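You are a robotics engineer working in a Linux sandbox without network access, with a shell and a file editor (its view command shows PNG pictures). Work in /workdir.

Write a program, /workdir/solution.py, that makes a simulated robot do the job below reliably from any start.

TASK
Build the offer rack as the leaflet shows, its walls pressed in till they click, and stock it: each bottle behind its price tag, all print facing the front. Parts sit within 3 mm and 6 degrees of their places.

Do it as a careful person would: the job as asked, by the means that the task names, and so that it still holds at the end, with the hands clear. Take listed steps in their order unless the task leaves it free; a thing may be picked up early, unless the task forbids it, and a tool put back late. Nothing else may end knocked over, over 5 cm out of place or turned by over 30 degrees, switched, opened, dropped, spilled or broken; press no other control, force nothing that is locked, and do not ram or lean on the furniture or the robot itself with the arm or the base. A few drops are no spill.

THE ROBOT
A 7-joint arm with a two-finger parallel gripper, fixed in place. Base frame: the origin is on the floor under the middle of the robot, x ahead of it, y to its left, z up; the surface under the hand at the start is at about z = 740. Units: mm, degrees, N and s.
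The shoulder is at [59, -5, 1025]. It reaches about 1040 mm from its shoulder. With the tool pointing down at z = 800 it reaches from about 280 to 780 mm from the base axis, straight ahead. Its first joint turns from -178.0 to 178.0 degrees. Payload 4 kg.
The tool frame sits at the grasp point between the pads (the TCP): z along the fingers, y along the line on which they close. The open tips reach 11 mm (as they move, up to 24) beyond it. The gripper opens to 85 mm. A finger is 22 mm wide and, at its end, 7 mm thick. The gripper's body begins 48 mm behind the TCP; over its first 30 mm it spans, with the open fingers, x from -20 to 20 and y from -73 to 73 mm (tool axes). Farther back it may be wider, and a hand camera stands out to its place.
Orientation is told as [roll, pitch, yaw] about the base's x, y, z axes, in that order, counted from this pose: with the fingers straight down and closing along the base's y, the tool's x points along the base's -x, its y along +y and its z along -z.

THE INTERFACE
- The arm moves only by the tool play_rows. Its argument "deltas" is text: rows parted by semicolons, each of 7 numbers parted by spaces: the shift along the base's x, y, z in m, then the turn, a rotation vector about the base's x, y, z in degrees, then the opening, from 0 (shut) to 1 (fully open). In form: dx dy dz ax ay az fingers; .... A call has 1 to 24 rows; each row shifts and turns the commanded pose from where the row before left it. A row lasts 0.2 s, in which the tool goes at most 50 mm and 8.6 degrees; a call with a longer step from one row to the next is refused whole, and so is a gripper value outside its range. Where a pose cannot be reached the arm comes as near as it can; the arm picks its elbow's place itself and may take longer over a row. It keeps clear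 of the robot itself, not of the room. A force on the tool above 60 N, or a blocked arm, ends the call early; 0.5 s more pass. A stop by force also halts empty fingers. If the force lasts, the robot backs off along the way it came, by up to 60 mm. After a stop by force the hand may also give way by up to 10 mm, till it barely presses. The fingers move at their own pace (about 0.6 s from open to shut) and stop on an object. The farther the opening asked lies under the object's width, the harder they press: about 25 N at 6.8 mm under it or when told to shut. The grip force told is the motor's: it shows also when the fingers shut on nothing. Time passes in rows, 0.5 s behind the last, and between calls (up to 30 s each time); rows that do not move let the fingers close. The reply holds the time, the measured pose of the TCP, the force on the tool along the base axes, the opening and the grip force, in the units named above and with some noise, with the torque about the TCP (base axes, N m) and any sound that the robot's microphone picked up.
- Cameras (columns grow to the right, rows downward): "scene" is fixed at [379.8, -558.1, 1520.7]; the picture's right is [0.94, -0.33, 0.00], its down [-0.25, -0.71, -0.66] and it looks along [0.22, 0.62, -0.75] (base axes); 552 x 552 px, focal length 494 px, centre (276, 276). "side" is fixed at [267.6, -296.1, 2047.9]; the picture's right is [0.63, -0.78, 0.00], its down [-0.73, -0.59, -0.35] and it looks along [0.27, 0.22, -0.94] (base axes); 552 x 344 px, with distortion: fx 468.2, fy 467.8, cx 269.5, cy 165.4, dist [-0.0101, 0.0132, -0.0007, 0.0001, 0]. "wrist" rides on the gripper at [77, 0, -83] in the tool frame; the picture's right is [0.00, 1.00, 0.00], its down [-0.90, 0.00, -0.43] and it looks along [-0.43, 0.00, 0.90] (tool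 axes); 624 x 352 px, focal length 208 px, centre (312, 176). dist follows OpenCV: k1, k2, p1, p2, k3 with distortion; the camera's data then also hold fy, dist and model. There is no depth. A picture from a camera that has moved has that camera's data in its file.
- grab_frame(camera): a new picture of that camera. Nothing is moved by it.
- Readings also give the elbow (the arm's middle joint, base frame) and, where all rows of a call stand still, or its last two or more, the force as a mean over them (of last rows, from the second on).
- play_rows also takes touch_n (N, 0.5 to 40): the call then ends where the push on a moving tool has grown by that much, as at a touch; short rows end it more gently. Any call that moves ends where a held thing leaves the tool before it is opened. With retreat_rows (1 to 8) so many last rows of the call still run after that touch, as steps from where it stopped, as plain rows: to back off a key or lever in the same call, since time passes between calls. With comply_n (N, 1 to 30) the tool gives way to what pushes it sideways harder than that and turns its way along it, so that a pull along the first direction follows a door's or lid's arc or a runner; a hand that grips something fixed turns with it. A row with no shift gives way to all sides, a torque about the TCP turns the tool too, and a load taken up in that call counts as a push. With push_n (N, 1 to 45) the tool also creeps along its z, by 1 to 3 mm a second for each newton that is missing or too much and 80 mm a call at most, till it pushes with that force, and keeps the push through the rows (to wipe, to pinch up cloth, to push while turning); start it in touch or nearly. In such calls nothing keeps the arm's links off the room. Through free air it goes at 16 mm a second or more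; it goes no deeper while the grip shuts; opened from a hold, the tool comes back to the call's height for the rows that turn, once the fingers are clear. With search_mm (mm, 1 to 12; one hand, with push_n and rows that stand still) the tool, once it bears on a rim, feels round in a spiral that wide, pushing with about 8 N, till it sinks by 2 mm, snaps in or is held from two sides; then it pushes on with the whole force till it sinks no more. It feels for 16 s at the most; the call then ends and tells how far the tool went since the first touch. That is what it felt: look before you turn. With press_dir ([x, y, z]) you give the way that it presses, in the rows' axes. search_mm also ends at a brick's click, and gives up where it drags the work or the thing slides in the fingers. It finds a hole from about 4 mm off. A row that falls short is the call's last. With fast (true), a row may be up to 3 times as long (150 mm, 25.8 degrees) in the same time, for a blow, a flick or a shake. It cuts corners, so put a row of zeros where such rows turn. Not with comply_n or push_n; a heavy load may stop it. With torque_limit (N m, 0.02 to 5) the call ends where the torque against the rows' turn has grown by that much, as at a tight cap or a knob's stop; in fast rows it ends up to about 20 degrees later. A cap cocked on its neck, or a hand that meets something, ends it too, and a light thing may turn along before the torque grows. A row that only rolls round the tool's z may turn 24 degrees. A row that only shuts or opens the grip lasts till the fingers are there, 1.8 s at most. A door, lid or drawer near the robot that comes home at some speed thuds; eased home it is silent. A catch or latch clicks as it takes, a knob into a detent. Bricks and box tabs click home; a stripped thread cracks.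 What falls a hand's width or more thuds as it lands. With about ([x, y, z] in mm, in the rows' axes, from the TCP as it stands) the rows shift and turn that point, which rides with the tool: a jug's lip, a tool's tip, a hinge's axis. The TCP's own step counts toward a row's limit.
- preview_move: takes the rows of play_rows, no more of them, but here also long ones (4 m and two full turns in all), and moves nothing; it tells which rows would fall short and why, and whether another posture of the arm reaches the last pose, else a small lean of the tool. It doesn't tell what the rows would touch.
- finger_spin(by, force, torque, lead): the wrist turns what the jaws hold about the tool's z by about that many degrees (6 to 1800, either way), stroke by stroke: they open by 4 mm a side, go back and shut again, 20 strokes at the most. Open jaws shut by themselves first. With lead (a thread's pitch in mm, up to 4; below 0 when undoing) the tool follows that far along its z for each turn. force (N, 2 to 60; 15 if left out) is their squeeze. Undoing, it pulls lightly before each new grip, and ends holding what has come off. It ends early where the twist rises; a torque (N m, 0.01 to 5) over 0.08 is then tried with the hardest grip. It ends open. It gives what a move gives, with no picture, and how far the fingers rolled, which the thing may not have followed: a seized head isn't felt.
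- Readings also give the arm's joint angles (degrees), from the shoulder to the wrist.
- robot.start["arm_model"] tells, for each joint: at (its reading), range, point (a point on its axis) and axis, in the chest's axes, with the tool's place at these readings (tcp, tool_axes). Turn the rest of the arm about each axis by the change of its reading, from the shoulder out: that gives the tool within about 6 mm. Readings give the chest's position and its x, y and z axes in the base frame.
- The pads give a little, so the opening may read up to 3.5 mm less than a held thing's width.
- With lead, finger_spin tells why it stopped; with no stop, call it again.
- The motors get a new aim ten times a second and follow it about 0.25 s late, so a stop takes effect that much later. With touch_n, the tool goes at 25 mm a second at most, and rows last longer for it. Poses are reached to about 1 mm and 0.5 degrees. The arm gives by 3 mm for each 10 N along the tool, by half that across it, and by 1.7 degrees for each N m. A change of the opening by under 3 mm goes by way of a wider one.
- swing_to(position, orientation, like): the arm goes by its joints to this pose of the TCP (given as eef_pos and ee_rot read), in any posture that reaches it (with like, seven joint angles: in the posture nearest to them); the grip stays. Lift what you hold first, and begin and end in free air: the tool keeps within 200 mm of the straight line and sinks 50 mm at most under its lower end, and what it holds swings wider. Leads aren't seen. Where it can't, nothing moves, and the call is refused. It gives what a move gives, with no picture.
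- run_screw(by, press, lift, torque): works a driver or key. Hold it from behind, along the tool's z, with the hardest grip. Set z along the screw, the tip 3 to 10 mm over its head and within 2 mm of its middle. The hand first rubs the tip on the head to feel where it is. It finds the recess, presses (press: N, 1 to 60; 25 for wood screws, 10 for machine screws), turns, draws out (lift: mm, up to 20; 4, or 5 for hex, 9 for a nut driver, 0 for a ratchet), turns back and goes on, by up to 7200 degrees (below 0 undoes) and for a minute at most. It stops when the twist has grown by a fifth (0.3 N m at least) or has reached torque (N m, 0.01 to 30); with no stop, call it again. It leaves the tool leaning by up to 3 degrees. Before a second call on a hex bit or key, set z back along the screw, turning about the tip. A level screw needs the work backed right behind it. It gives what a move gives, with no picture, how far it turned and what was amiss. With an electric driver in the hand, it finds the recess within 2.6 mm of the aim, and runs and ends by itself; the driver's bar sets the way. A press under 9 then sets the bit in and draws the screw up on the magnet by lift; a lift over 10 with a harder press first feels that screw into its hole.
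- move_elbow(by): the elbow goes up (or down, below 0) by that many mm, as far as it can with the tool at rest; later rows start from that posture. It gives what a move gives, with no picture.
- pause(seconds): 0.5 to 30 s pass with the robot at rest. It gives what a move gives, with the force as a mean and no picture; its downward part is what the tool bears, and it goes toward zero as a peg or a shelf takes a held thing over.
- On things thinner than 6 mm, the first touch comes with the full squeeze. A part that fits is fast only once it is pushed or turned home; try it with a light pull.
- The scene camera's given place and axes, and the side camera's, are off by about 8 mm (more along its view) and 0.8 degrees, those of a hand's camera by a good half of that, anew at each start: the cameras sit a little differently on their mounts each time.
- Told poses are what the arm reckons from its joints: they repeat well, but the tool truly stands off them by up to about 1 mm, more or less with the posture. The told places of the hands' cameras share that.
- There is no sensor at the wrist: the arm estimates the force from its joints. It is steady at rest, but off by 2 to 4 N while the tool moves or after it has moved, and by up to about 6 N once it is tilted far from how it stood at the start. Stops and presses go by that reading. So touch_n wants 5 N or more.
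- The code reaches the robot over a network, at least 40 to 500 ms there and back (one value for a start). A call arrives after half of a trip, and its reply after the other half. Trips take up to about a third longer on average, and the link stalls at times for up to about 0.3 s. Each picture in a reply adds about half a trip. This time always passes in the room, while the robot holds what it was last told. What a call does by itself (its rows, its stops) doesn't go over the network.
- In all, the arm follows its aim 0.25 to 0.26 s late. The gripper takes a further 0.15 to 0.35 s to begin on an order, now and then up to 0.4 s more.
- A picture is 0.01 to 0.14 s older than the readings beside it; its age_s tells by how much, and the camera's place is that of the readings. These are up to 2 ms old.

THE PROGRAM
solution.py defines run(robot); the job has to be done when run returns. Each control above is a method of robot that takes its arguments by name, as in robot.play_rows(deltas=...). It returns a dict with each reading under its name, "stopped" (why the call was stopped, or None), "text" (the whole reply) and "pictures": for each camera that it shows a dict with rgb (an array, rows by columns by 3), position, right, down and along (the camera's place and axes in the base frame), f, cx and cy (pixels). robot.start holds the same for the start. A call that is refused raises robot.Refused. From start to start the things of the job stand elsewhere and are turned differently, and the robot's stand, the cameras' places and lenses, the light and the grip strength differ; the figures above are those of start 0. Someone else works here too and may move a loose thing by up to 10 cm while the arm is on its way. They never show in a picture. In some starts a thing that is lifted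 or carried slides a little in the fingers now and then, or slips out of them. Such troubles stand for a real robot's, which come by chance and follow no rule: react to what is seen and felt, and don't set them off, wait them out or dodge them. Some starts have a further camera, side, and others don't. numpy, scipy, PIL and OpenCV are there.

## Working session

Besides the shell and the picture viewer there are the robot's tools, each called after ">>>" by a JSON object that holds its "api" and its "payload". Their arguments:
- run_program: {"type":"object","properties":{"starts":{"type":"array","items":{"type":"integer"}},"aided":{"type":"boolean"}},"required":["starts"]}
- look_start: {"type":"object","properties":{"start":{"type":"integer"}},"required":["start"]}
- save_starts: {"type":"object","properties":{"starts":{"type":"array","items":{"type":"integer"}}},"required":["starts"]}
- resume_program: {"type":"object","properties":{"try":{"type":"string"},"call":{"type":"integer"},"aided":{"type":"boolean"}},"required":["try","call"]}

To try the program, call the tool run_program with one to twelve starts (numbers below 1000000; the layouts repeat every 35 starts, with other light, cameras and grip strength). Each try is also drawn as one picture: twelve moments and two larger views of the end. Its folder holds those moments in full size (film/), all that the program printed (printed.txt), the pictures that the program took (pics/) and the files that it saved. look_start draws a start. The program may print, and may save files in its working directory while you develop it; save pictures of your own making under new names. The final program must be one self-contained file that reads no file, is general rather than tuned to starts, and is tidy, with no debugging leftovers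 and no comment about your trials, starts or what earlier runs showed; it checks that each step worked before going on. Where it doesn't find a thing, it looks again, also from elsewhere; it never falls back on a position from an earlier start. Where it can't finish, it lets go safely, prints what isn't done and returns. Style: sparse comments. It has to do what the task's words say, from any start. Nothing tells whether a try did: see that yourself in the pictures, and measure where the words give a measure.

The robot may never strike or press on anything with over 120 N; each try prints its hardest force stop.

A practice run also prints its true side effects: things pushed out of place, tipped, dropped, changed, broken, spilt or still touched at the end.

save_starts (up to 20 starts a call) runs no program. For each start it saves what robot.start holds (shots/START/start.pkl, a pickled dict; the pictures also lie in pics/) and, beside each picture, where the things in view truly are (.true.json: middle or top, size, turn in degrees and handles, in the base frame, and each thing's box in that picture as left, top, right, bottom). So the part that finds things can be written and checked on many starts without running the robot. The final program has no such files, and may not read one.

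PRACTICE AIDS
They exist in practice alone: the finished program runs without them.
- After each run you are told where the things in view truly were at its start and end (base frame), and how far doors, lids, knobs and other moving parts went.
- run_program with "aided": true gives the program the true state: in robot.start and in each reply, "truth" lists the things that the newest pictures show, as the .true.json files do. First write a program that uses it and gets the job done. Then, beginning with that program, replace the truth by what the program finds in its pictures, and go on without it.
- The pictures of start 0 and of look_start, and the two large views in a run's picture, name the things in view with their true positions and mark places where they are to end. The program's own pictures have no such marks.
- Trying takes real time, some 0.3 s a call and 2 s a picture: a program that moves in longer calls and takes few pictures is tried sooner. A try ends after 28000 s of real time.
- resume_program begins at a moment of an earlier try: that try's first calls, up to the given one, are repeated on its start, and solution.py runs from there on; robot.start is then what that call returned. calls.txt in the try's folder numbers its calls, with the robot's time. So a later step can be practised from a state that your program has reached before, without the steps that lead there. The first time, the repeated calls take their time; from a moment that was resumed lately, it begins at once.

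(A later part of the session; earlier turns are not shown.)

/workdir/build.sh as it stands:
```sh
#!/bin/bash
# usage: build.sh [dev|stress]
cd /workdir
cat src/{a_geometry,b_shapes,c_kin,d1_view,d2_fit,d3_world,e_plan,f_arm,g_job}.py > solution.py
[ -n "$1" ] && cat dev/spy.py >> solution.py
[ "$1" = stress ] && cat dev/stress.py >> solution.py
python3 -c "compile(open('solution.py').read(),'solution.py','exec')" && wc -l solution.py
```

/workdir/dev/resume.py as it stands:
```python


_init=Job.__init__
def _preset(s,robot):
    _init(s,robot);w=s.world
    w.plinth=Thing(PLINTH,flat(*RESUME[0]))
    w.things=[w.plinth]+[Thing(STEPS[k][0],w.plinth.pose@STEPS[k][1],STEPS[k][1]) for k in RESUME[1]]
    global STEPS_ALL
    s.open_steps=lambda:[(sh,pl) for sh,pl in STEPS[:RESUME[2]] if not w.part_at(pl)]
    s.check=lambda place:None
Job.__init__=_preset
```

```bash
mkdir -p /workdir/dev && cd /workdir && cat > dev/truth031.txt <<'EOF'
400: rack plinth middle [584.0, 306.0, 751.0], turned 9.0 degrees; brown price tag middle [565.0, 233.0, 770.0], turned 9.0 degrees; small iron bottle middle [549.0, 336.0, 805.0], turned 9.0 degrees; small iron bottle middle [557.0, 282.0, 805.0], turned 8.0 degrees; purple price tag middle [624.0, 242.0, 770.0], turned 8.0 degrees; small lutein bottle middle [607.0, 345.0, 805.0], turned 8.0 degrees; small lutein bottle middle [615.0, 291.0, 805.0], turned 9.0 degrees; grey divider middle [524.0, 304.0, 780.0], turned 9.0 degrees; grey divider middle [584.0, 314.0, 781.0], turned 9.0 degrees; grey divider middle [641.0, 322.0, 780.0], turned 9.0 degrees; blue front fence middle [591.0, 259.0, 774.0], turned 9.0 degrees; red header board middle [574.0, 368.0, 846.0], turned 9.0 degrees
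401: rack plinth middle [739.0, 227.0, 751.0], turned -101.0 degrees; brown price tag middle [676.0, 269.0, 770.0], turned -101.0 degrees; small iron bottle middle [725.0, 261.0, 805.0], turned -100.0 degrees; small iron bottle middle [780.0, 251.0, 805.0], turned -99.0 degrees; purple price tag middle [665.0, 211.0, 770.0], turned -101.0 degrees; small lutein bottle middle [715.0, 203.0, 805.0], turned -101.0 degrees; small lutein bottle middle [767.0, 193.0, 805.0], turned -100.0 degrees; grey divider middle [735.0, 168.0, 780.0], turned 80.0 degrees; grey divider middle [757.0, 284.0, 780.0], turned 79.0 degrees; grey divider middle [746.0, 226.0, 780.0], turned 79.0 degrees; blue front fence middle [692.0, 236.0, 774.0], turned -101.0 degrees; red header board middle [801.0, 215.0, 846.0], turned -101.0 degrees
402: rack plinth middle [405.0, 161.0, 751.0], turned 105.0 degrees; brown price tag middle [479.0, 150.0, 770.0], turned 105.0 degrees; small iron bottle middle [380.0, 123.0, 805.0], turned 107.0 degrees; small iron bottle middle [432.0, 137.0, 805.0], turned 104.0 degrees; purple price tag middle [464.0, 207.0, 770.0], turned 105.0 degrees; small lutein bottle middle [364.0, 179.0, 805.0], turned 104.0 degrees; small lutein bottle middle [415.0, 193.0, 805.0], turned 107.0 degrees; grey divider middle [382.0, 216.0, 780.0], turned -75.0 degrees; grey divider middle [413.0, 102.0, 780.0], turned -75.0 degrees; grey divider middle [398.0, 159.0, 780.0], turned -75.0 degrees; blue front fence middle [451.0, 173.0, 774.0], turned -75.0 degrees; red header board middle [344.0, 144.0, 846.0], turned 105.0 degrees
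403: rack plinth middle [642.0, 239.0, 751.0], turned -122.0 degrees; brown price tag middle [600.0, 301.0, 770.0], turned -122.0 degrees; small iron bottle middle [641.0, 274.0, 805.0], turned -122.0 degrees; small iron bottle middle [688.0, 247.0, 805.0], turned -122.0 degrees; purple price tag middle [568.0, 250.0, 770.0], turned -122.0 degrees; small lutein bottle middle [657.0, 196.0, 805.0], turned -121.0 degrees; small lutein bottle middle [610.0, 225.0, 805.0], turned -122.0 degrees; grey divider middle [649.0, 235.0, 780.0], turned -122.0 degrees; grey divider middle [680.0, 285.0, 780.0], turned -122.0 degrees; grey divider middle [618.0, 185.0, 780.0], turned -122.0 degrees; blue front fence middle [602.0, 264.0, 774.0], turned 58.0 degrees; red header board middle [696.0, 206.0, 846.0], turned -122.0 degrees
404: rack plinth middle [670.0, 205.0, 751.0], turned -168.0 degrees; brown price tag middle [685.0, 278.0, 770.0], turned -168.0 degrees; small iron bottle middle [706.0, 176.0, 805.0], turned -167.0 degrees; small iron bottle middle [695.0, 229.0, 805.0], turned -170.0 degrees; purple price tag middle [627.0, 266.0, 770.0], turned -168.0 degrees; small lutein bottle middle [638.0, 218.0, 805.0], turned -168.0 degrees; small lutein bottle middle [648.0, 165.0, 805.0], turned -168.0 degrees; grey divider middle [671.0, 197.0, 780.0], turned 12.0 degrees; grey divider middle [613.0, 185.0, 780.0], turned -168.0 degrees; grey divider middle [729.0, 210.0, 780.0], turned -168.0 degrees; blue front fence middle [660.0, 252.0, 774.0], turned 12.0 degrees; red header board middle [682.0, 143.0, 846.0], turned -168.0 degrees
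405: rack plinth middle [663.0, 322.0, 751.0], turned -83.0 degrees; brown price tag middle [591.0, 344.0, 770.0], turned -83.0 degrees; small iron bottle middle [695.0, 355.0, 805.0], turned -82.0 degrees; small iron bottle middle [640.0, 348.0, 805.0], turned -82.0 degrees; purple price tag middle [598.0, 285.0, 770.0], turned -83.0 degrees; small lutein bottle middle [701.0, 296.0, 805.0], turned -84.0 degrees; small lutein bottle middle [648.0, 291.0, 805.0], turned -83.0 degrees; grey divider middle [671.0, 323.0, 780.0], turned -83.0 degrees; grey divider middle [664.0, 382.0, 780.0], turned -83.0 degrees; grey divider middle [678.0, 264.0, 780.0], turned -83.0 degrees; blue front fence middle [616.0, 317.0, 774.0], turned -83.0 degrees; red header board middle [726.0, 329.0, 846.0], turned -83.0 degrees
406: rack plinth middle [497.0, 224.0, 751.0], turned -13.0 degrees; brown price tag middle [454.0, 163.0, 770.0], turned -13.0 degrees; small iron bottle middle [477.0, 265.0, 805.0], turned -12.0 degrees; small iron bottle middle [465.0, 212.0, 805.0], turned -13.0 degrees; purple price tag middle [511.0, 150.0, 770.0], turned -13.0 degrees; small lutein bottle middle [523.0, 199.0, 805.0], turned -12.0 degrees; small lutein bottle middle [534.0, 251.0, 805.0], turned -12.0 degrees; grey divider middle [442.0, 244.0, 780.0], turned 167.0 degrees; grey divider middle [557.0, 218.0, 780.0], turned 168.0 degrees; grey divider middle [499.0, 231.0, 780.0], turned -13.0 degrees; blue front fence middle [487.0, 177.0, 774.0], turned -13.0 degrees; red header board middle [511.0, 285.0, 846.0], turned -12.0 degrees
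407: rack plinth middle [561.0, 197.0, 751.0], turned 177.0 degrees; brown price tag middle [595.0, 264.0, 770.0], turned 177.0 degrees; small iron bottle middle [592.0, 215.0, 805.0], turned 178.0 degrees; small iron bottle middle [589.0, 162.0, 805.0], turned 175.0 degrees; purple price tag middle [535.0, 268.0, 770.0], turned 177.0 degrees; small lutein bottle middle [534.0, 217.0, 805.0], turned 178.0 degrees; small lutein bottle middle [530.0, 164.0, 805.0], turned 178.0 degrees; grey divider middle [502.0, 193.0, 780.0], turned -3.0 degrees; grey divider middle [560.0, 189.0, 780.0], turned -3.0 degrees; grey divider middle [619.0, 186.0, 780.0], turned 177.0 degrees; blue front fence middle [564.0, 245.0, 774.0], turned 177.0 degrees; red header board middle [557.0, 134.0, 846.0], turned 177.0 degrees
408: rack plinth middle [548.0, 171.0, 751.0], turned 87.0 degrees; brown price tag middle [615.0, 137.0, 770.0], turned 87.0 degrees; small iron bottle middle [566.0, 140.0, 805.0], turned 89.0 degrees; small iron bottle middle [513.0, 142.0, 805.0], turned 86.0 degrees; purple price tag middle [619.0, 196.0, 770.0], turned 87.0 degrees; small lutein bottle middle [516.0, 202.0, 805.0], turned 87.0 degrees; small lutein bottle middle [569.0, 197.0, 805.0], turned 86.0 degrees; grey divider middle [544.0, 230.0, 780.0], turned 87.0 degrees; grey divider middle [538.0, 112.0, 780.0], turned -93.0 degrees; grey divider middle [541.0, 171.0, 780.0], turned 87.0 degrees; blue front fence middle [596.0, 168.0, 774.0], turned -93.0 degrees; red header board middle [485.0, 174.0, 846.0], turned 87.0 degrees
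409: rack plinth middle [558.0, 350.0, 751.0], turned 21.0 degrees; brown price tag middle [555.0, 275.0, 770.0], turned 21.0 degrees; small iron bottle middle [538.0, 321.0, 805.0], turned 22.0 degrees; small iron bottle middle [518.0, 370.0, 805.0], turned 22.0 degrees; purple price tag middle [610.0, 296.0, 770.0], turned 21.0 degrees; small lutein bottle middle [592.0, 342.0, 805.0], turned 21.0 degrees; small lutein bottle middle [573.0, 393.0, 805.0], turned 21.0 degrees; grey divider middle [500.0, 335.0, 780.0], turned 21.0 degrees; grey divider middle [610.0, 378.0, 780.0], turned 22.0 degrees; grey divider middle [555.0, 357.0, 780.0], turned 21.0 degrees; blue front fence middle [576.0, 305.0, 774.0], turned -159.0 degrees; red header board middle [535.0, 409.0, 846.0], turned 21.0 degrees
410: rack plinth middle [561.0, 254.0, 751.0], turned -120.0 degrees; brown price tag middle [517.0, 315.0, 770.0], turned -120.0 degrees; small iron bottle middle [606.0, 263.0, 805.0], turned -119.0 degrees; small iron bottle middle [560.0, 290.0, 805.0], turned -119.0 degrees; purple price tag middle [487.0, 263.0, 770.0], turned -120.0 degrees; small lutein bottle middle [577.0, 211.0, 805.0], turned -121.0 degrees; small lutein bottle middle [529.0, 238.0, 805.0], turned -119.0 degrees; grey divider middle [568.0, 250.0, 780.0], turned 60.0 degrees; grey divider middle [598.0, 301.0, 780.0], turned 60.0 degrees; grey divider middle [538.0, 199.0, 780.0], turned -120.0 degrees; blue front fence middle [520.0, 278.0, 774.0], turned 60.0 degrees; red header board middle [616.0, 222.0, 846.0], turned -120.0 degrees
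411: rack plinth middle [611.0, 314.0, 751.0], turned -72.0 degrees; brown price tag middle [536.0, 321.0, 770.0], turned -72.0 degrees; small iron bottle middle [583.0, 336.0, 805.0], turned -70.0 degrees; small iron bottle middle [634.0, 352.0, 805.0], turned -71.0 degrees; purple price tag middle [554.0, 265.0, 770.0], turned -72.0 degrees; small lutein bottle middle [602.0, 279.0, 805.0], turned -72.0 degrees; small lutein bottle middle [654.0, 296.0, 805.0], turned -72.0 degrees; grey divider middle [618.0, 317.0, 780.0], turned 108.0 degrees; grey divider middle [636.0, 260.0, 780.0], turned -72.0 degrees; grey divider middle [600.0, 373.0, 780.0], turned -72.0 degrees; blue front fence middle [565.0, 299.0, 774.0], turned 108.0 degrees; red header board middle [671.0, 334.0, 846.0], turned -72.0 degrees
EOF
cat > dev/measure.py <<'EOF'
import re, sys, numpy as np
G = {"brown price tag": [(-29.5,-69.2,770)], "purple price tag": [(29.5,-69.2,770)],
     "small iron bottle": [(-29.5,34.5,805),(-29.5,-19.5,805)], "small lutein bottle": [(29.5,34.5,805),(29.5,-19.5,805)],
     "grey divider": [(-59,7.5,780),(0,7.5,780),(59,7.5,780)], "blue front fence": [(0,-48,774)], "red header board": [(0,63.5,846)]}
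for line in open(sys.argv[1]):
    s, rest = line.split(":",1)
    items = [(n.strip(), np.array(eval(p)), float(t)) for n,p,t in re.findall(r"([a-z ]+) middle (\[[^\]]*\]), turned (-?[\d.]+)", rest)]
    _, c, yaw = items[0]
    a = np.radians(yaw); R = np.array([[np.cos(a),np.sin(a)],[-np.sin(a),np.cos(a)]])
    out=[]; used=set()
    for n,p,t in items[1:]:
        if n not in G: continue
        q = np.r_[R@(p-c)[:2], p[2]]
        d = [np.linalg.norm(q-g) for g in G[n]]; k=int(np.argmin(d)); used.add((n,k))
        per = 180 if n in ("grey divider","blue front fence") else 360
        out.append((d[k], abs((t-yaw+per/2)%per-per/2), n, np.round(q-G[n][k],1)))
    w=max(out,key=lambda o:o[0]); wa=max(out,key=lambda o:o[1])
    print(s, "places", len(used), "worst %.1f mm"%w[0], w[2], w[3], "| worst %.0f deg"%wa[1], wa[2])
EOF
python3 dev/measure.py dev/truth031.txt; ls runs/031_start400; grep -c . runs/031_start400/calls.txt; head -20 runs/031_start400/calls.txt | cut -c1-200
```

```text
400 places 11 worst 1.7 mm grey divider [1.3 0.4 1. ] | worst 1 deg small iron bottle
401 places 11 worst 2.2 mm small iron bottle [-1.9  1.2  0. ] | worst 2 deg small iron bottle
402 places 11 worst 2.0 mm small lutein bottle [-1.2  1.6  0. ] | worst 2 deg small iron bottle
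403 places 11 worst 1.7 mm small iron bottle [-1.7  0.3  0. ] | worst 1 deg small lutein bottle
404 places 11 worst 1.4 mm small iron bottle [0.3 1.4 0. ] | worst 2 deg small iron bottle
405 places 11 worst 1.4 mm small iron bottle [0.6 1.3 0. ] | worst 1 deg small iron bottle
406 places 11 worst 1.8 mm small lutein bottle [1.5 1.  0. ] | worst 1 deg small iron bottle
407 places 11 worst 1.8 mm small lutein bottle [-1.5  0.9  0. ] | worst 2 deg small iron bottle
408 places 11 worst 2.4 mm small lutein bottle [-2.4 -0.1  0. ] | worst 2 deg small iron bottle
409 places 11 worst 1.6 mm small iron bottle [-0.7 -1.5  0. ] | worst 1 deg small iron bottle
410 places 11 worst 1.5 mm brown price tag [-1.3  0.6  0. ] | worst 1 deg small iron bottle
411 places 11 worst 1.2 mm small lutein bottle [0.9 0.8 0. ] | worst 2 deg small iron bottle
calls.txt
film
film.png
pics
printed.txt
solution.py
664
1 2.8 s swing_to
2 3.0 s grab_frame
3 5.3 s swing_to
4 5.5 s grab_frame
5 9.4 s swing_to
6 9.6 s grab_frame
7 18.1 s swing_to
8 18.3 s grab_frame
9 20.3 s swing_to
10 20.5 s grab_frame
11 22.7 s swing_to
12 22.8 s grab_frame
13 40.1 s swing_to
14 40.2 s grab_frame
15 45.9 s swing_to
16 46.0 s grab_frame
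17 55.8 s swing_to
18 55.9 s grab_frame
19 59.7 s swing_to
20 59.9 s grab_frame
```

View /workdir/runs/031_start400/film.png

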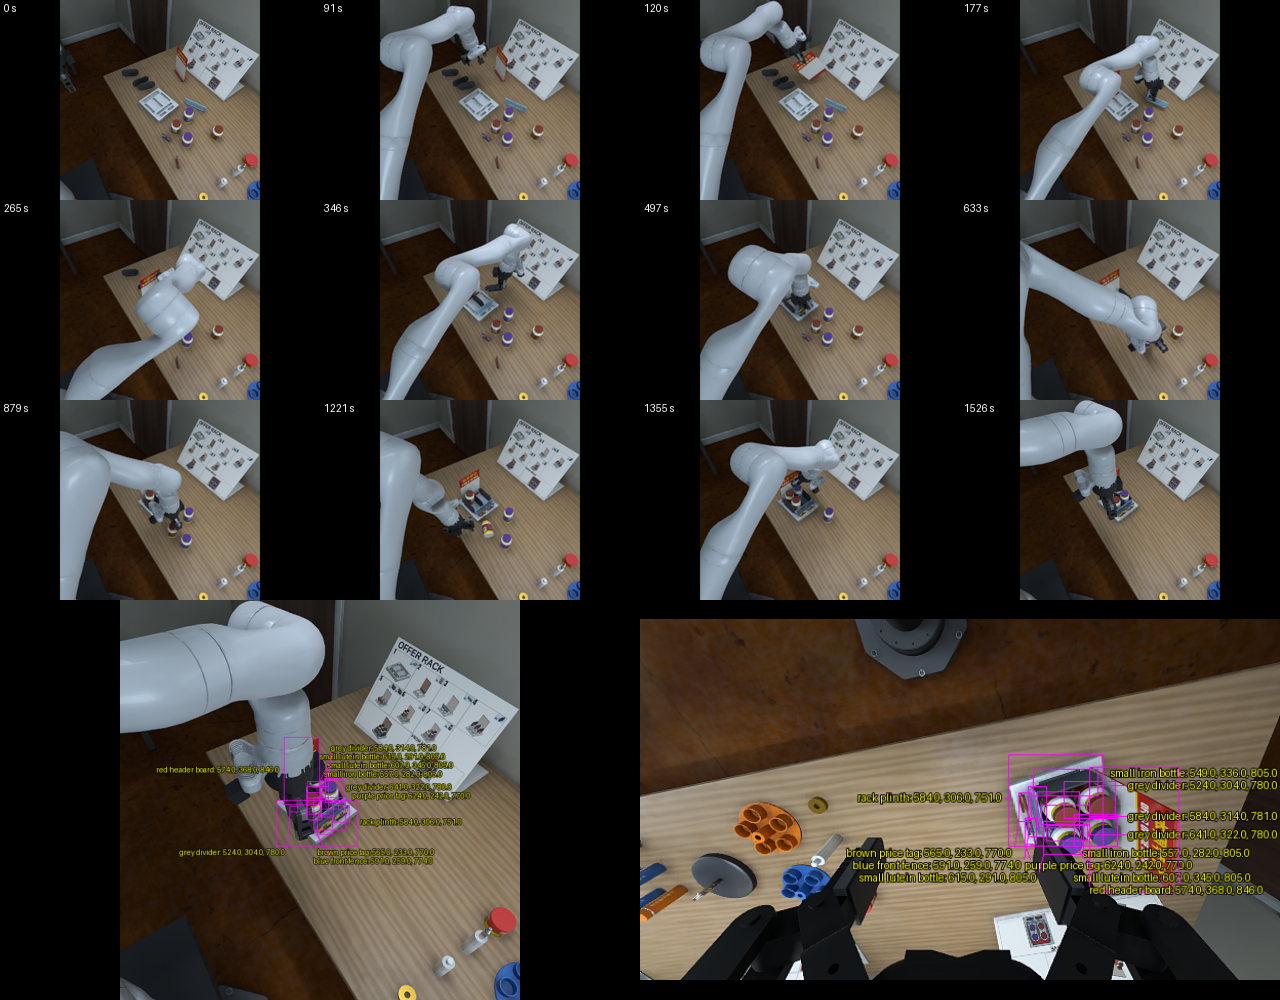

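```bash
cd /workdir && cat src/g_job.py
```

```text
# ---------------------------------------------------------------- the job

# Survey poses: distance and bearing from the base, height, turn about the tool, outward tilt.
SURVEY = ((450, 17, 1060, -28, 0), (450, 48, 1060, -28, 0), (450, -14, 1060, -28, 0),
          (690, -6, 1070, 180, 12), (690, 18, 1070, 180, 12), (690, 42, 1070, 180, 12))
WIDER_SURVEY = ((600, 60, 1060, -90, 0), (600, 32, 1060, -90, 0), (600, 4, 1060, -90, 0),
                (520, -28, 1060, -90, 0), (400, 0, 1040, 180, -8), (400, 38, 1040, 180, -8))
TRIES = 44


def survey_pose(distance, heading, height, turn, tilt):
    return Pose(rot(2, heading) @ (distance, 0, height), rot(2, heading) @ rot(1, -tilt) @ rot(2, turn) @ TOOL_DOWN)


def poses_over_plinth(world):
    """The plinth seen with the hand turned four ways tells how the camera sits on its mount."""
    middle = world.plinth.pose.p
    frame, route = flat(*middle[:2], bearing(middle)), Route(world, 85)
    for turn, x, y in ((180, -40, -50), (90, 0, -10), (-90, -80, 20), (-25, -30, 60)):
        poses = (frame @ Pose(np.array([x - tilt, y, height]), rot(1, -tilt) @ rot(2, turn) @ TOOL_DOWN)
                 for height, tilt in product((170, 215, 260), (8, 25, -10)))
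        yield from islice((pose for pose in poses if posture(pose)[0] < 4 and route.clearance(pose) > 30), 1)


class Job:
    def __init__(self, robot):
        self.robot, self.arm, self.world = robot, Arm(robot), World()
        self.lost, self.calibrated, self.doubts, self.alarms = True, False, [], []
        self.tries, self.placings, self.misses = Counter(), Counter(), defaultdict(lambda: np.zeros(3))

    def travel(self, goal, then=None):
        self.arm.travel(goal, self.world, then)

    # ------------------------------------------------------------ looking

    def look(self):
        picture = self.robot.grab_frame(camera="wrist")["pictures"]["wrist"]
        return self.world.view(picture, self.arm.pose, self.arm.opening)

    def views_from(self, poses):
        for pose in poses:
            try:
                self.travel(pose)
            except Mishap:
                continue
            self.arm.grip(85)
            yield self.look()

    def survey(self):
        """Find everything from high up, and from further places if something is missing."""
        world = self.world
        views = self.doubts + list(self.views_from(survey_pose(*place) for place in SURVEY))
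        if not views or world.find_all(views):
            views += self.views_from(survey_pose(*place) for place in WIDER_SURVEY)
            if not views or PLINTH in world.find_all(views):
                raise Mishap("the plinth was not found")
        if not self.calibrated:
            views += self.views_from(poses_over_plinth(world))
            world.calibrate(views)
            world.find_all(views)
            self.calibrated = True

    def confirm(self, views, thing):
        """Measure the thing afresh, and make sure that nothing else in sight has been moved."""
        world = self.world
        gone = world.vanished(views[-1:], self.arm.part)
        if world.over_rack(thing.middle) and not world.track_rack(views):
            gone.append(world.plinth)
        if thing is not world.plinth and not world.track(views, thing):
            gone.append(thing)
        for lost in gone:
            # An alarm that two surveys have not borne out is not heeded again.
            if sum(shape is lost.shape and np.linalg.norm(point - lost.middle) < 10 for shape, point in self.alarms) < 2:
                self.alarms.append((lost.shape, lost.middle))
                self.doubts = self.doubts[-1:] + views[-1:] * (self.arm.part is None)
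                raise Mishap(f"the {lost.shape.name} is not where it was")

    def examine(self, thing, near):
        """Measure a thing from two sides, a fallen or dim one from three, and from more till a label has been read."""
        views = []
        for view in self.views_from(islice(viewpoints(self.world, thing, near), 5)):
            views.append(view)
            if len(views) >= (2 if thing.upright and not self.world.in_shade(thing) else 3):
                self.confirm(views, thing)
                if self.world.turn_by_label(views, thing):
                    break
        return views

    # ------------------------------------------------------------ handling

    def take(self, part, pick, views):
        """Close the fingers on the part."""
        arm, planned = self.arm, part.pose
        away = UP if part.upright else -pick.entry.R[:, 2]
        arm.grip(pick.gap)
        self.travel(pick.entry.shifted(HOVER * away), pick.closing)
        self.confirm(views + [self.look()], part)
        entry, closing = (part.pose @ planned.inverse() @ pose for pose in (pick.entry, pick.closing))
        if not arm.near(entry.shifted(HOVER * away), 8, 10):
            raise Mishap(f"the {part.shape.name} has shifted")
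        self.doubts = []
        arm.go(entry.shifted(HOVER * away))
        stages, force = ((15, -5), 5) if pick.by_foot else ((15, 0), 9)
        if arm.approach(entry, stages, force, away) > 5:
            arm.withdraw(HOVER, away)
            raise Mishap(f"the fingers met something above the {part.shape.name}")
        if pick.closing is not pick.entry:
            arm.slide(closing, 6)
        width = pick.width or part.shape.width
        arm.grip(min(width + 7, pick.gap))
        arm.grip(0)
        if not arm.holding(width):
            arm.grip(pick.gap)
            arm.withdraw(HOVER, away)
            self.world.blanks += [part.middle] * (part.upright and not self.world.over_rack(part.middle))
            raise Mishap(f"the fingers missed the {part.shape.name}")
        hold = pick.hold @ Pose(closing.local(arm.pose.p) * (1, 0, 1), np.eye(3))
        arm.part, arm.hold, arm.width, arm.origin, part.askew = part, hold, width, part.pose, False

    def let_go(self, pose, gap, away=UP):
        arm = self.arm
        arm.part.pose, arm.part = pose, None
        arm.grip(gap)
        arm.withdraw(HOVER, away)

    def stand(self, rest, pedestal=None):
        """Stand the held part on the table or on a bottle's cap."""
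        arm, world = self.arm, self.world
        goal = rest @ arm.hold
        self.travel(goal.raised(30 if pedestal else HOVER), goal)
        if arm.approach(goal, (22, -35), 5) > arm.part.shape.bite + 2:
            world.clutter = np.vstack([world.clutter, rest.apply(arm.part.shape.skin)])
            arm.withdraw(20)
            raise Mishap(f"something is in the way of the {arm.part.shape.name}")
        self.let_go(rest, arm.width + 13, -goal.R[:, 2] if pedestal else UP)

    def drag(self, part, move):
        """Press on a lying part with the shut fingers and pull it along."""
        arm, touch = self.arm, move.pick.entry
        arm.grip(0)
        self.travel(touch.raised(HOVER), touch)
        self.doubts = []
        self.world.fumbles.append((part.middle, move.goal))
        arm.approach(touch, (10, -25), 5)
        arm.slide(arm.aim.shifted(move.stroke), 7, push_n=8, press_dir=[0, 0, -1])
        arm.aim, part.pose = arm.pose, move.goal
        arm.withdraw(HOVER)

    def carry_to(self, place):
        """Bring the held part over its place in the rack."""
        arm, world, shape = self.arm, self.world, self.arm.part.shape
        goal = world.plinth.pose @ place @ arm.hold
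        self.travel(waiting_pose(world, shape, goal), goal)
        self.confirm([self.look()], world.plinth)
        arm.go((world.plinth.pose @ place @ arm.hold).raised(shape.lift))

    def put(self, place):
        """Lower the held part into its place and let go of it there."""
        arm, part = self.arm, self.arm.part
        shape, pose = part.shape, self.world.plinth.pose @ place
        goal = pose @ arm.hold
        arm.clicked = False
        if isinstance(shape, Bottle):
            home = arm.approach(goal, (22, 6, -12), 6) < shape.bite + 1
        else:
            home = self.insert(goal, shape)
        if not home:
            arm.slide(goal.raised(shape.lift + SAG), 8)
            raise Mishap(f"the {shape.name} did not go into its place")
        self.let_go(pose, shape.release_gap)
        part.place = place if shape.clicks else None

    def insert(self, goal, shape):
        """Feel a foot into its pocket, and press a wall till it clicks; False if it does not go home."""
        arm, too_high = self.arm, FOOT + SAG + 5
        if shape is DIVIDER:
            # Its end must miss the top of the fence, so it keeps a little towards the header board.
            behind = goal.shifted(self.world.plinth.pose.R[:, 1])
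            height = arm.approach(behind, (FOOT + 34, FOOT + 16), 7)
            goal = height > too_high and self.dab(behind, height) or goal
        height = arm.approach(goal, (FOOT + 16, FOOT + 3, -6), 7)
        if arm.clicked or height > too_high:
            return arm.clicked
        within = height < FOOT / 2
        if not within and shape is HEADER:
            within = bool(self.dab(goal, height))
        if not (within or arm.clicked):
            within = "sank" in arm.press(14 if shape.clicks else 9, search_mm=4) or arm.pose.p[2] - goal.p[2] < FOOT / 2
        if not shape.clicks or arm.clicked:
            return within or arm.clicked
        for force in (14, 20, 26) if within else ():
            if not arm.clicked:
                arm.press(force)
        arm.press(2)
        return arm.clicked

    def dab(self, goal, rim):
        """The point near the aim at which the wall gets past the rim, or None. Rubbed about, it would only tilt."""
        arm = self.arm
        for radius, heading in product((1.8, 3.4), (90, 270, 0, 180, 45, 225, 135, 315)):
            spot = goal.shifted(self.world.plinth.pose.R @ rot(2, heading) @ (radius, 0, 0))
            arm.slide(goal.raised(rim + 7), 4)
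            if arm.approach(spot, (rim + 5, rim - 14), 7) < rim - 4.5 or arm.clicked:
                return spot
        return None

    def put_away(self):
        """Free the hand: stand the part on bare table, or else put it back, or else down right here."""
        arm = self.arm
        for last_resort in (False, False, True):
            try:
                if arm.part:
                    self.stand(not last_resort and rest_for(self.world, arm.part, arm.hold)[1] or arm.origin)
            except Exception as mishap:
                print(mishap)
        if arm.part:
            arm.approach(arm.aim, (-400,), 5)
            self.let_go(arm.part.pose, arm.width + 13)

    def shift_plinth(self):
        """Slide the plinth nearer if some place on it is beyond the arm."""
        arm, world = self.arm, self.world
        shift = plan_shift(world)
        if shift is None:
            return
        hold, gap, width, there = shift
        arm.grip(gap)
        self.travel((world.plinth.pose @ hold).raised(75), world.plinth.pose @ hold)
        self.confirm([self.look()], world.plinth)
        grip = world.plinth.pose @ hold
        arm.go(grip.raised(30))
        if arm.approach(grip, (12, 0), 8) < 3:
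            arm.grip(0)
            if arm.holding(width):
                arm.slide(there @ hold, 5)
                world.move_rack(there)
            arm.grip(gap)
        arm.withdraw(75)
        self.confirm([self.look()], world.plinth)

    # ------------------------------------------------------------ the steps

    def choose(self, shape, place):
        """The part to work on, and the hand's likely pose at it. One that is under way comes first."""
        world = self.world
        parts = [thing for thing in world.loose if thing.shape is shape]
        if not parts:
            self.tries[shape, place] += TRIES // 5
            raise Mishap(f"no {shape.name} was found")
        for part in parts:
            if world.over_rack(part.middle) or part.pose.p[2] > TABLE + 60:
                return part, self.arm.aim
        move, part = min(((plan_move(world, part, place), part) for part in parts), key=lambda option: option[0].cost)
        return part, move.pick.entry if move.pick else self.arm.aim

    def accept(self, part, placings):
        """Take a tag or bottle as done if it is seen in its place. Each correction allows it a little more."""
        if isinstance(part.shape, Bottle):
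            part.place = self.world.place_near(part, min(1.6 + 0.12 * placings, 2.8), min(2.6 + 0.35 * placings, 5.4))
        elif not part.shape.clicks:
            part.place = self.world.place_near(part, 4, 8)
        return part.place

    def perform(self, part, move, views):
        arm, world = self.arm, self.world
        if not move.pick:
            self.doubts = views
            raise Mishap(f"the {part.shape.name} cannot be reached")
        world.fumbles.append((part.middle, move.pick.entry))
        if move.stroke is not None:
            return self.drag(part, move)
        self.take(part, move.pick, views)
        world.fumbles.clear()
        if not move.nudge:
            arm.withdraw(HOVER)
            if not move.place:
                return self.stand(move.goal, move.pedestal)
            self.carry_to(move.place)
        elif not arm.resists_pull():
            arm.slide((world.plinth.pose @ move.place @ arm.hold).raised(max(6, part.pose.p[2] - move.goal.p[2])), 2, touch_n=8)
        self.put(move.place)

    def advance(self, shape, place):
        """Bring a part one move nearer to this place, or else clear the way for it."""
        world = self.world
        part, near = self.choose(shape, place)
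        views = self.examine(part, near)
        if views and self.accept(part, self.placings[place]):
            return
        move = plan_move(world, part, place)
        if views and not move.pick and self.accept(part, TRIES):
            return
        if move.pedestal:
            self.examine(move.pedestal, move.pick.entry)
            move = plan_move(world, part, place)
        for thing, plan in clearings(world, part) if move.cost >= HOPELESS else ():
            if (clearing := plan()).cost < HOPELESS:
                views = self.examine(thing, clearing.pick.entry)
                return self.perform(thing, plan(), views)
        if move.nudge and move.pick and isinstance(shape, Bottle):
            if self.placings[place] > 1:
                self.misses[place] += 0.7 * (world.plinth.pose.local(part.pose.p) - move.place.p) * (1, 1, 0)
            move = replace(move, place=move.place.shifted(-self.misses[place].clip(-2, 2)))
        self.perform(part, move, views)
        self.placings[place] += bool(move.place)

    def recover(self):
        """Free the hand and find everything again."""
        if self.world.things:
            self.put_away()
            self.arm.withdraw(25)
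        self.survey()
        self.lost = False
        if all(thing.upright and not self.world.over_rack(thing.middle) for thing in self.world.loose):
            self.shift_plinth()

    def open_steps(self):
        return [(shape, place) for shape, place in STEPS if not self.world.part_at(place)]

    def complete(self):
        """Work through the open steps in their order; False if one of them will not succeed."""
        while steps := self.open_steps():
            self.tries[steps[0]] += 1
            if self.tries[steps[0]] > TRIES:
                return False
            try:
                self.recover() if self.lost else self.advance(*steps[0])
            except Exception as mishap:
                print(mishap)
                self.lost = True
        return True

    def check(self, place):
        """Look at a tag or bottle once more, and take it as loose again if it has been put out of place."""
        part = self.world.part_at(place)
        try:
            self.examine(part, self.arm.aim)
            self.accept(part, self.placings[place] + 5)
        except Exception as mishap:
            print(mishap)
            part.place, self.lost = None, True

    def run(self):
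        for shape, place in STEPS:
            if self.complete() and not shape.clicks:
                self.check(place)
        self.complete()
        try:
            self.put_away()
            self.travel(survey_pose(*SURVEY[0]))
        except Exception as mishap:
            print(mishap)
        missing = [shape.name for shape, _ in self.open_steps()]
        print("Not in place: " + ", ".join(missing) if missing else "The rack is built and stocked.")


def run(robot):
    Job(robot).run()
```

```bash
cd /workdir && ls runs | tr '\n' ' ' | cut -c1-3000; echo; cat dev/spy.py | head -80; cat build_res.sh; sed -n 100,330p runs/031_start400/calls.txt | tr '\n' ';' | cut -c1-6000
```

```text
002_start1 004_start0 005_start0 006_start0 007_start0 008_start2 008_start21 008_start26 008_start27 008_start3 008_start7 009_start0 009_start19 009_start24 010_start101 010_start102 010_start103 010_start104 010_start105 010_start106 010_start107 010_start108 010_start109 010_start110 010_start111 010_start112 011_start13 011_start2 011_start23 011_start31 011_start4 011_start5 011_start6 011_start9 012_start16 012_start23 012_start31 012_start33 012_start4 012_start6 013_start101 013_start102 013_start103 013_start104 013_start105 013_start106 014_start101 014_start102 015_start107 015_start108 015_start109 015_start110 015_start111 015_start112 015_start113 015_start114 016_start115 016_start116 016_start117 016_start118 016_start119 016_start120 016_start121 016_start122 016_start123 016_start124 016_start125 016_start133 017_start121 017_start126 017_start127 017_start128 017_start129 017_start130 017_start131 017_start132 017_start134 017_start135 018_start140 018_start141 018_start142 018_start143 018_start144 018_start162 018_start163 018_start167 019_start140 019_start142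 019_start145 019_start146 019_start147 019_start148 019_start149 019_start163 020_start175 020_start179 020_start182 020_start188 020_start194 020_start196 020_start199 020_start204 021_start176 021_start177 021_start179 021_start183 021_start185 021_start186 021_start187 021_start189 021_start190 021_start196 021_start197 021_start204 022_start215 022_start218 022_start222 022_start226 022_start230 022_start233 022_start236 022_start239 023_start300 023_start301 023_start302 023_start303 023_start304 023_start305 023_start306 023_start307 023_start308 023_start309 023_start310 023_start311 024_start301 024_start307 025_start301 026_start246 026_start249 026_start251 026_start254 026_start256 026_start259 026_start262 026_start266 026_start270 026_start277 027_start256 028_start256 029_start315 029_start318 029_start321 029_start324 029_start327 029_start330 029_start333 029_start336 029_start339 029_start342 030_start336 031_start400 031_start401 031_start402 031_start403 031_start404 031_start405 031_start406 031_start407 031_start408 031_start409 031_start410 031_start411 



import pickle, time, traceback
KIND={'rack plinth':PLINTH,'red header board':HEADER,'blue front fence':FENCE,'grey divider':DIVIDER,'brown price tag':IRON_TAG,'purple price tag':LUTEIN_TAG,'small iron bottle':IRON,'small lutein bottle':LUTEIN,'leaflet':LEAFLET}
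REC=[];LAST={'truth':[]};LOG=open('log.txt','w')
def say(*a): print(*a,file=LOG,flush=True)
def tpose(t):
    p=flat(*t['centre'][:2],t['yaw']+(90 if 'div' in t['name'] else 0),t['centre'][2]-t['size'][2]/2)
    return p@flat(0,-96.5,0,0) if t['name']=='leaflet' else p
def err(th):
    c=[t for t in LAST['truth'] if KIND.get(t['name']) is th.shape]
    t=min(c,key=lambda t:np.linalg.norm(t['centre']-th.middle),default=None)
    if t is None: return f'{th.shape.name} unseen'
    if th.shape is LEAFLET: return f'leaflet {(th.pose.p-tpose(t).p).round().tolist()}'
    tilt=np.degrees(np.arccos(np.clip(th.pose.R[2,2],-1,1)))
    return f"{th.shape.name} at {th.middle.round().astype(int).tolist()} e{(th.middle-t['centre']).round(1).tolist()} yaw {wrap(th.pose.yaw-tpose(t).yaw,th.shape.period):.1f} tilt {tilt:.0f}/{t['tilt']}{' askew' if th.askew else ''}"
class Spy:
    def __init__(s,r): s.r=r;s.start=r.start;s.Refused=r.Refused;REC.append(('start',{k:v for k,v in r.start.items() if k!='pictures'}))
    def __getattr__(s,n):
        def f(**k):
            try: r=getattr(s.r,n)(**k)
            except s.r.Refused as e: say(f'{len(REC)} {n} REFUSED {e}');REC.append((n,str(e)));raise
            keep={a:b for a,b in r.items() if a!='pictures'}
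            if n=='grab_frame':
                LAST['truth']=r.get('truth',[]);pic=dict(r['pictures']['wrist']);pic['rgb']=cv2.imencode('.png',np.asarray(pic['rgb']))[1];keep['pictures']={'wrist':pic}
                say(len(REC),'PIC')
            elif 't' in r:
                who='<'.join(fr.name for fr in traceback.extract_stack()[::-1][1:8] if fr.name not in('slide','still','w','g','rows','jump'))
                say(f"{len(REC)} t{r['t']} {who} { {a:b for a,b in k.items() if a not in('deltas','position','orientation','like','press_dir')} or ''} {r['eef_pos']} {r['ee_rot']} F{r['force']} g{r['finger_gap']}/{r['grasp_force']} q{np.round(r['joint angles']).astype(int).tolist()} {r.get('heard','')} {(r['stopped'] or '').replace('; the commanded pose is now the measured one','').replace('the force on the tool changed by as much as was asked','touch')[:200]}")
            REC.append((n,keep))
            return r
        return f
def hook(cls,name,after):
    orig=getattr(cls,name)
    def w(s,*a,**k):
        try: r=orig(s,*a,**k)
        except Mishap as e: say('# MISHAP in',name,e);raise
        except Exception: say('# ERROR',traceback.format_exc());raise
        after(s,r,*a);return r
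    setattr(cls,name,w)
def off(w,th):
    ds=[(w.plinth.pose@way).inverse()@th.pose for sh,pl in STEPS if sh is th.shape for way in ways(sh,pl)]
    d=min(ds,key=lambda d:np.linalg.norm(d.p)+abs(d.yaw)/100);return f'off {d.p.round(1).tolist()} {d.yaw:.1f}'
def true_offs(T):
    pl=next((tpose(t) for t in T if t['name']=='rack plinth'),None);out=[]
    for sh,place in STEPS if pl else ():
        c=[((pl@place).inverse()@tpose(t),t) for t in T if KIND.get(t['name']) is sh]
        d,t=min(c,key=lambda d:np.linalg.norm(d[0].p),default=(None,None))
        out.append(d and (d.p,wrap(d.yaw,sh.period),t['tilt']))
    return out
def after_accept(s,r,part,n):
    if s.world.over_rack(part.middle):
        k=min(range(11),key=lambda k:np.linalg.norm((s.world.plinth.pose@STEPS[k][1]).p-part.pose.p));t=(true_offs(LAST['truth']) or [None]*11)[k]
        say('# ACCEPT',k,n,bool(r),off(s.world,part),'true',t and (t[0].round(1).tolist(),round(t[1]),t[2]))
hook(Job,'confirm',lambda s,r,v,th:say('# confirm',len(v),err(th)))
hook(Job,'examine',lambda s,r,th,near:say('# examined',len(r),err(th)))
hook(Job,'accept',after_accept)
hook(Job,'take',lambda s,r,th,pick,v:say('# took',th.shape.name,f'lean {pick.hold.lean:.0f} cost {pick.cost:.1f} gap {pick.gap:.0f} foot {pick.by_foot} tipped {pick.entry is not pick.closing}'))
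hook(Job,'drag',lambda s,r,th,m:say('# dragged',th.shape.name,m.stroke.round().tolist(),f'cost {m.cost:.0f} lean {m.pick.entry.lean:.0f}'))
hook(Job,'advance',lambda s,r,*a:None)
hook(Job,'recover',lambda s,r:None)
hook(World,'find_all',lambda s,r,v:say('# found',len(v),'missing',[x.name for x in r],*['\n#   '+err(t) for t in s.things if not t.place]))
hook(World,'turn_by_label',lambda s,r,v,th:r or say('# label unread',len(v)))
SNAP=[]
def snap(kind,job_or_world,views,thing):
    w=getattr(job_or_world,'world',job_or_world);P=lambda p:p and (p.p,p.R)
    SNAP.append(dict(kind=kind,call=len(REC),views=[(v.number,P(v.tool),v.gap) for v in views],thing=w.things.index(thing) if thing in w.things else None,
        held=w.things.index(JOB[0].arm.part) if JOB[0].arm.part in w.things else None,
        things=[(t.shape.name,P(t.pose),P(t.place),t.askew) for t in w.things],table=w.table and w.table.shape.corners[:len(w.table.shape.corners)//2]+0.5*UP,top=w.top,mount=P(w.mount),tint=w.tint,clutter=w.clutter.astype('f4'),room=w.room.astype('f4')))
JOB=[]
def before(cls,name,f):
    orig=getattr(cls,name)
    def w(s,*a,**k): f(s,*a);return orig(s,*a,**k)
    setattr(cls,name,w)
before(Job,'confirm',lambda s,v,th:snap('confirm',s,v,th))
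before(World,'find_all',lambda s,v:snap('survey',s,v,None))
hook(Job,'look',lambda s,r:setattr(r,'number',len(REC)-1))
def run(robot):
    t0=time.time();job=Job(Spy(robot));JOB.append(job)
    try: job.run()
#!/bin/bash
# usage: build_res.sh "(x,y,yaw),[seated],last_step" tries
cd /workdir; ./build.sh dev; echo "RESUME=($1)
TRIES=$2" >> solution.py; cat dev/resume.py >> solution.py
100 265.4 s grab_frame;101 266.5 s play_rows;102 268.1 s play_rows;103 269.7 s play_rows;104 271.2 s play_rows;105 272.8 s play_rows;106 274.5 s play_rows;107 276.1 s play_rows;108 277.7 s play_rows;109 279.1 s play_rows;110 280.6 s play_rows;111 287.2 s play_rows;112 292.8 s swing_to;113 294.6 s play_rows;114 296.0 s play_rows;115 296.1 s grab_frame;116 303.6 s swing_to;117 304.8 s play_rows;118 304.9 s grab_frame;119 308.9 s play_rows;120 310.2 s play_rows;121 324.1 s swing_to;122 325.5 s play_rows;123 325.6 s grab_frame;124 326.6 s play_rows;125 328.7 s play_rows;126 330.1 s play_rows;127 331.3 s play_rows;128 332.6 s play_rows;129 334.0 s play_rows;130 340.7 s play_rows;131 346.2 s play_rows;132 349.8 s play_rows;133 350.7 s play_rows;134 350.8 s grab_frame;135 351.8 s play_rows;136 353.5 s play_rows;137 355.1 s play_rows;138 356.6 s play_rows;139 357.7 s play_rows;140 375.8 s play_rows;141 377.0 s play_rows;142 378.4 s play_rows;143 383.0 s play_rows;144 393.5 s swing_to;145 395.5 s play_rows;146 397.2 s play_rows;147 397.3 s grab_frame;148 398.4 s play_rows;149 406.5 s swing_to;150 407.6 s play_rows;151 407.7 s grab_frame;152 411.3 s play_rows;153 412.4 s play_rows;154 420.4 s swing_to;155 421.6 s play_rows;156 422.4 s play_rows;157 423.4 s play_rows;158 423.6 s grab_frame;159 424.6 s play_rows;160 426.6 s play_rows;161 428.0 s play_rows;162 429.2 s play_rows;163 430.5 s play_rows;164 431.7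 s play_rows;165 433.1 s play_rows;166 439.8 s play_rows;167 445.4 s play_rows;168 447.5 s play_rows;169 448.4 s play_rows;170 448.5 s grab_frame;171 449.6 s play_rows;172 451.3 s play_rows;173 452.9 s play_rows;174 454.4 s play_rows;175 456.3 s play_rows;176 457.5 s play_rows;177 458.9 s play_rows;178 462.0 s play_rows;179 464.5 s swing_to;180 465.7 s play_rows;181 467.4 s play_rows;182 467.5 s grab_frame;183 468.6 s play_rows;184 471.3 s swing_to;185 472.3 s play_rows;186 472.4 s grab_frame;187 475.9 s play_rows;188 477.5 s play_rows;189 477.6 s grab_frame;190 478.7 s play_rows;191 480.7 s play_rows;192 482.1 s play_rows;193 483.4 s play_rows;194 484.6 s play_rows;195 486.0 s play_rows;196 492.5 s play_rows;197 495.1 s play_rows;198 496.0 s play_rows;199 496.1 s grab_frame;200 497.1 s play_rows;201 498.7 s play_rows;202 500.1 s play_rows;203 501.9 s play_rows;204 503.2 s play_rows;205 504.7 s play_rows;206 506.3 s play_rows;207 507.1 s play_rows;208 509.5 s swing_to;209 510.5 s play_rows;210 512.3 s play_rows;211 512.5 s grab_frame;212 514.9 s play_rows;213 515.0 s grab_frame;214 530.2 s swing_to;215 531.4 s play_rows;216 531.5 s grab_frame;217 532.9 s play_rows;218 541.2 s swing_to;219 542.2 s play_rows;220 542.3 s grab_frame;221 551.8 s play_rows;222 552.9 s play_rows;223 557.4 s swing_to;224 558.8 s play_rows;225 558.9 s grab_frame;226 559.9 s play_rows;227 561.9 s play_rows;228 563.4 s play_rows;229 564.4 s play_rows;230 565.6 s play_rows;231 566.9 s play_rows;232 568.3 s play_rows;233 576.0 s play_rows;234 581.4 s play_rows;235 587.0 s play_rows;236 591.9 s play_rows;237 592.7 s play_rows;238 592.8 s grab_frame;239 593.8 s play_rows;240 595.5 s play_rows;241 596.9 s play_rows;242 598.4 s play_rows;243 601.1 s play_rows;244 602.5 s play_rows;245 603.9 s play_rows;246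 605.5 s play_rows;247 607.7 s swing_to;248 609.5 s play_rows;249 611.2 s play_rows;250 611.3 s grab_frame;251 614.1 s swing_to;252 614.2 s grab_frame;253 618.7 s play_rows;254 632.7 s swing_to;255 633.7 s play_rows;256 633.8 s grab_frame;257 640.3 s swing_to;258 640.4 s grab_frame;259 643.3 s play_rows;260 644.5 s play_rows;261 648.6 s swing_to;262 649.7 s play_rows;263 649.8 s grab_frame;264 650.8 s play_rows;265 652.8 s play_rows;266 654.3 s play_rows;267 655.5 s play_rows;268 657.2 s play_rows;269 658.6 s play_rows;270 665.2 s play_rows;271 670.0 s play_rows;272 670.9 s play_rows;273 671.0 s grab_frame;274 672.0 s play_rows;275 676.4 s play_rows;276 678.1 s play_rows;277 679.4 s play_rows;278 680.6 s play_rows;279 682.1 s play_rows;280 683.3 s play_rows;281 684.7 s play_rows;282 684.8 s grab_frame;283 686.5 s play_rows;284 686.6 s grab_frame;285 688.6 s play_rows;286 689.8 s play_rows;287 690.0 s grab_frame;288 691.1 s play_rows;289 693.2 s play_rows;290 694.6 s play_rows;291 695.9 s play_rows;292 697.8 s play_rows;293 699.2 s play_rows;294 700.2 s play_rows;295 701.6 s play_rows;296 702.9 s play_rows;297 704.3 s play_rows;298 705.5 s play_rows;299 706.8 s play_rows;300 706.9 s grab_frame;301 708.2 s play_rows;302 708.4 s grab_frame;303 710.2 s play_rows;304 711.5 s play_rows;305 711.6 s grab_frame;306 712.8 s play_rows;307 714.8 s play_rows;308 716.2 s play_rows;309 717.5 s play_rows;310 718.7 s play_rows;311 720.1 s play_rows;312 721.1 s play_rows;313 722.5 s play_rows;314 723.7 s play_rows;315 725.1 s play_rows;316 726.4 s play_rows;317 727.6 s play_rows;318 727.8 s grab_frame;319 729.1 s play_rows;320 729.2 s grab_frame;321 733.6 s swing_to;322 733.7 s grab_frame;323 738.7 s swing_to;324 738.8 s grab_frame;325 741.2 s play_rows;326 744.4 s swing_to;327 744.5 s grab_frame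;328 745.6 s play_rows;329 747.6 s play_rows;330 749.1 s play_rows;
```

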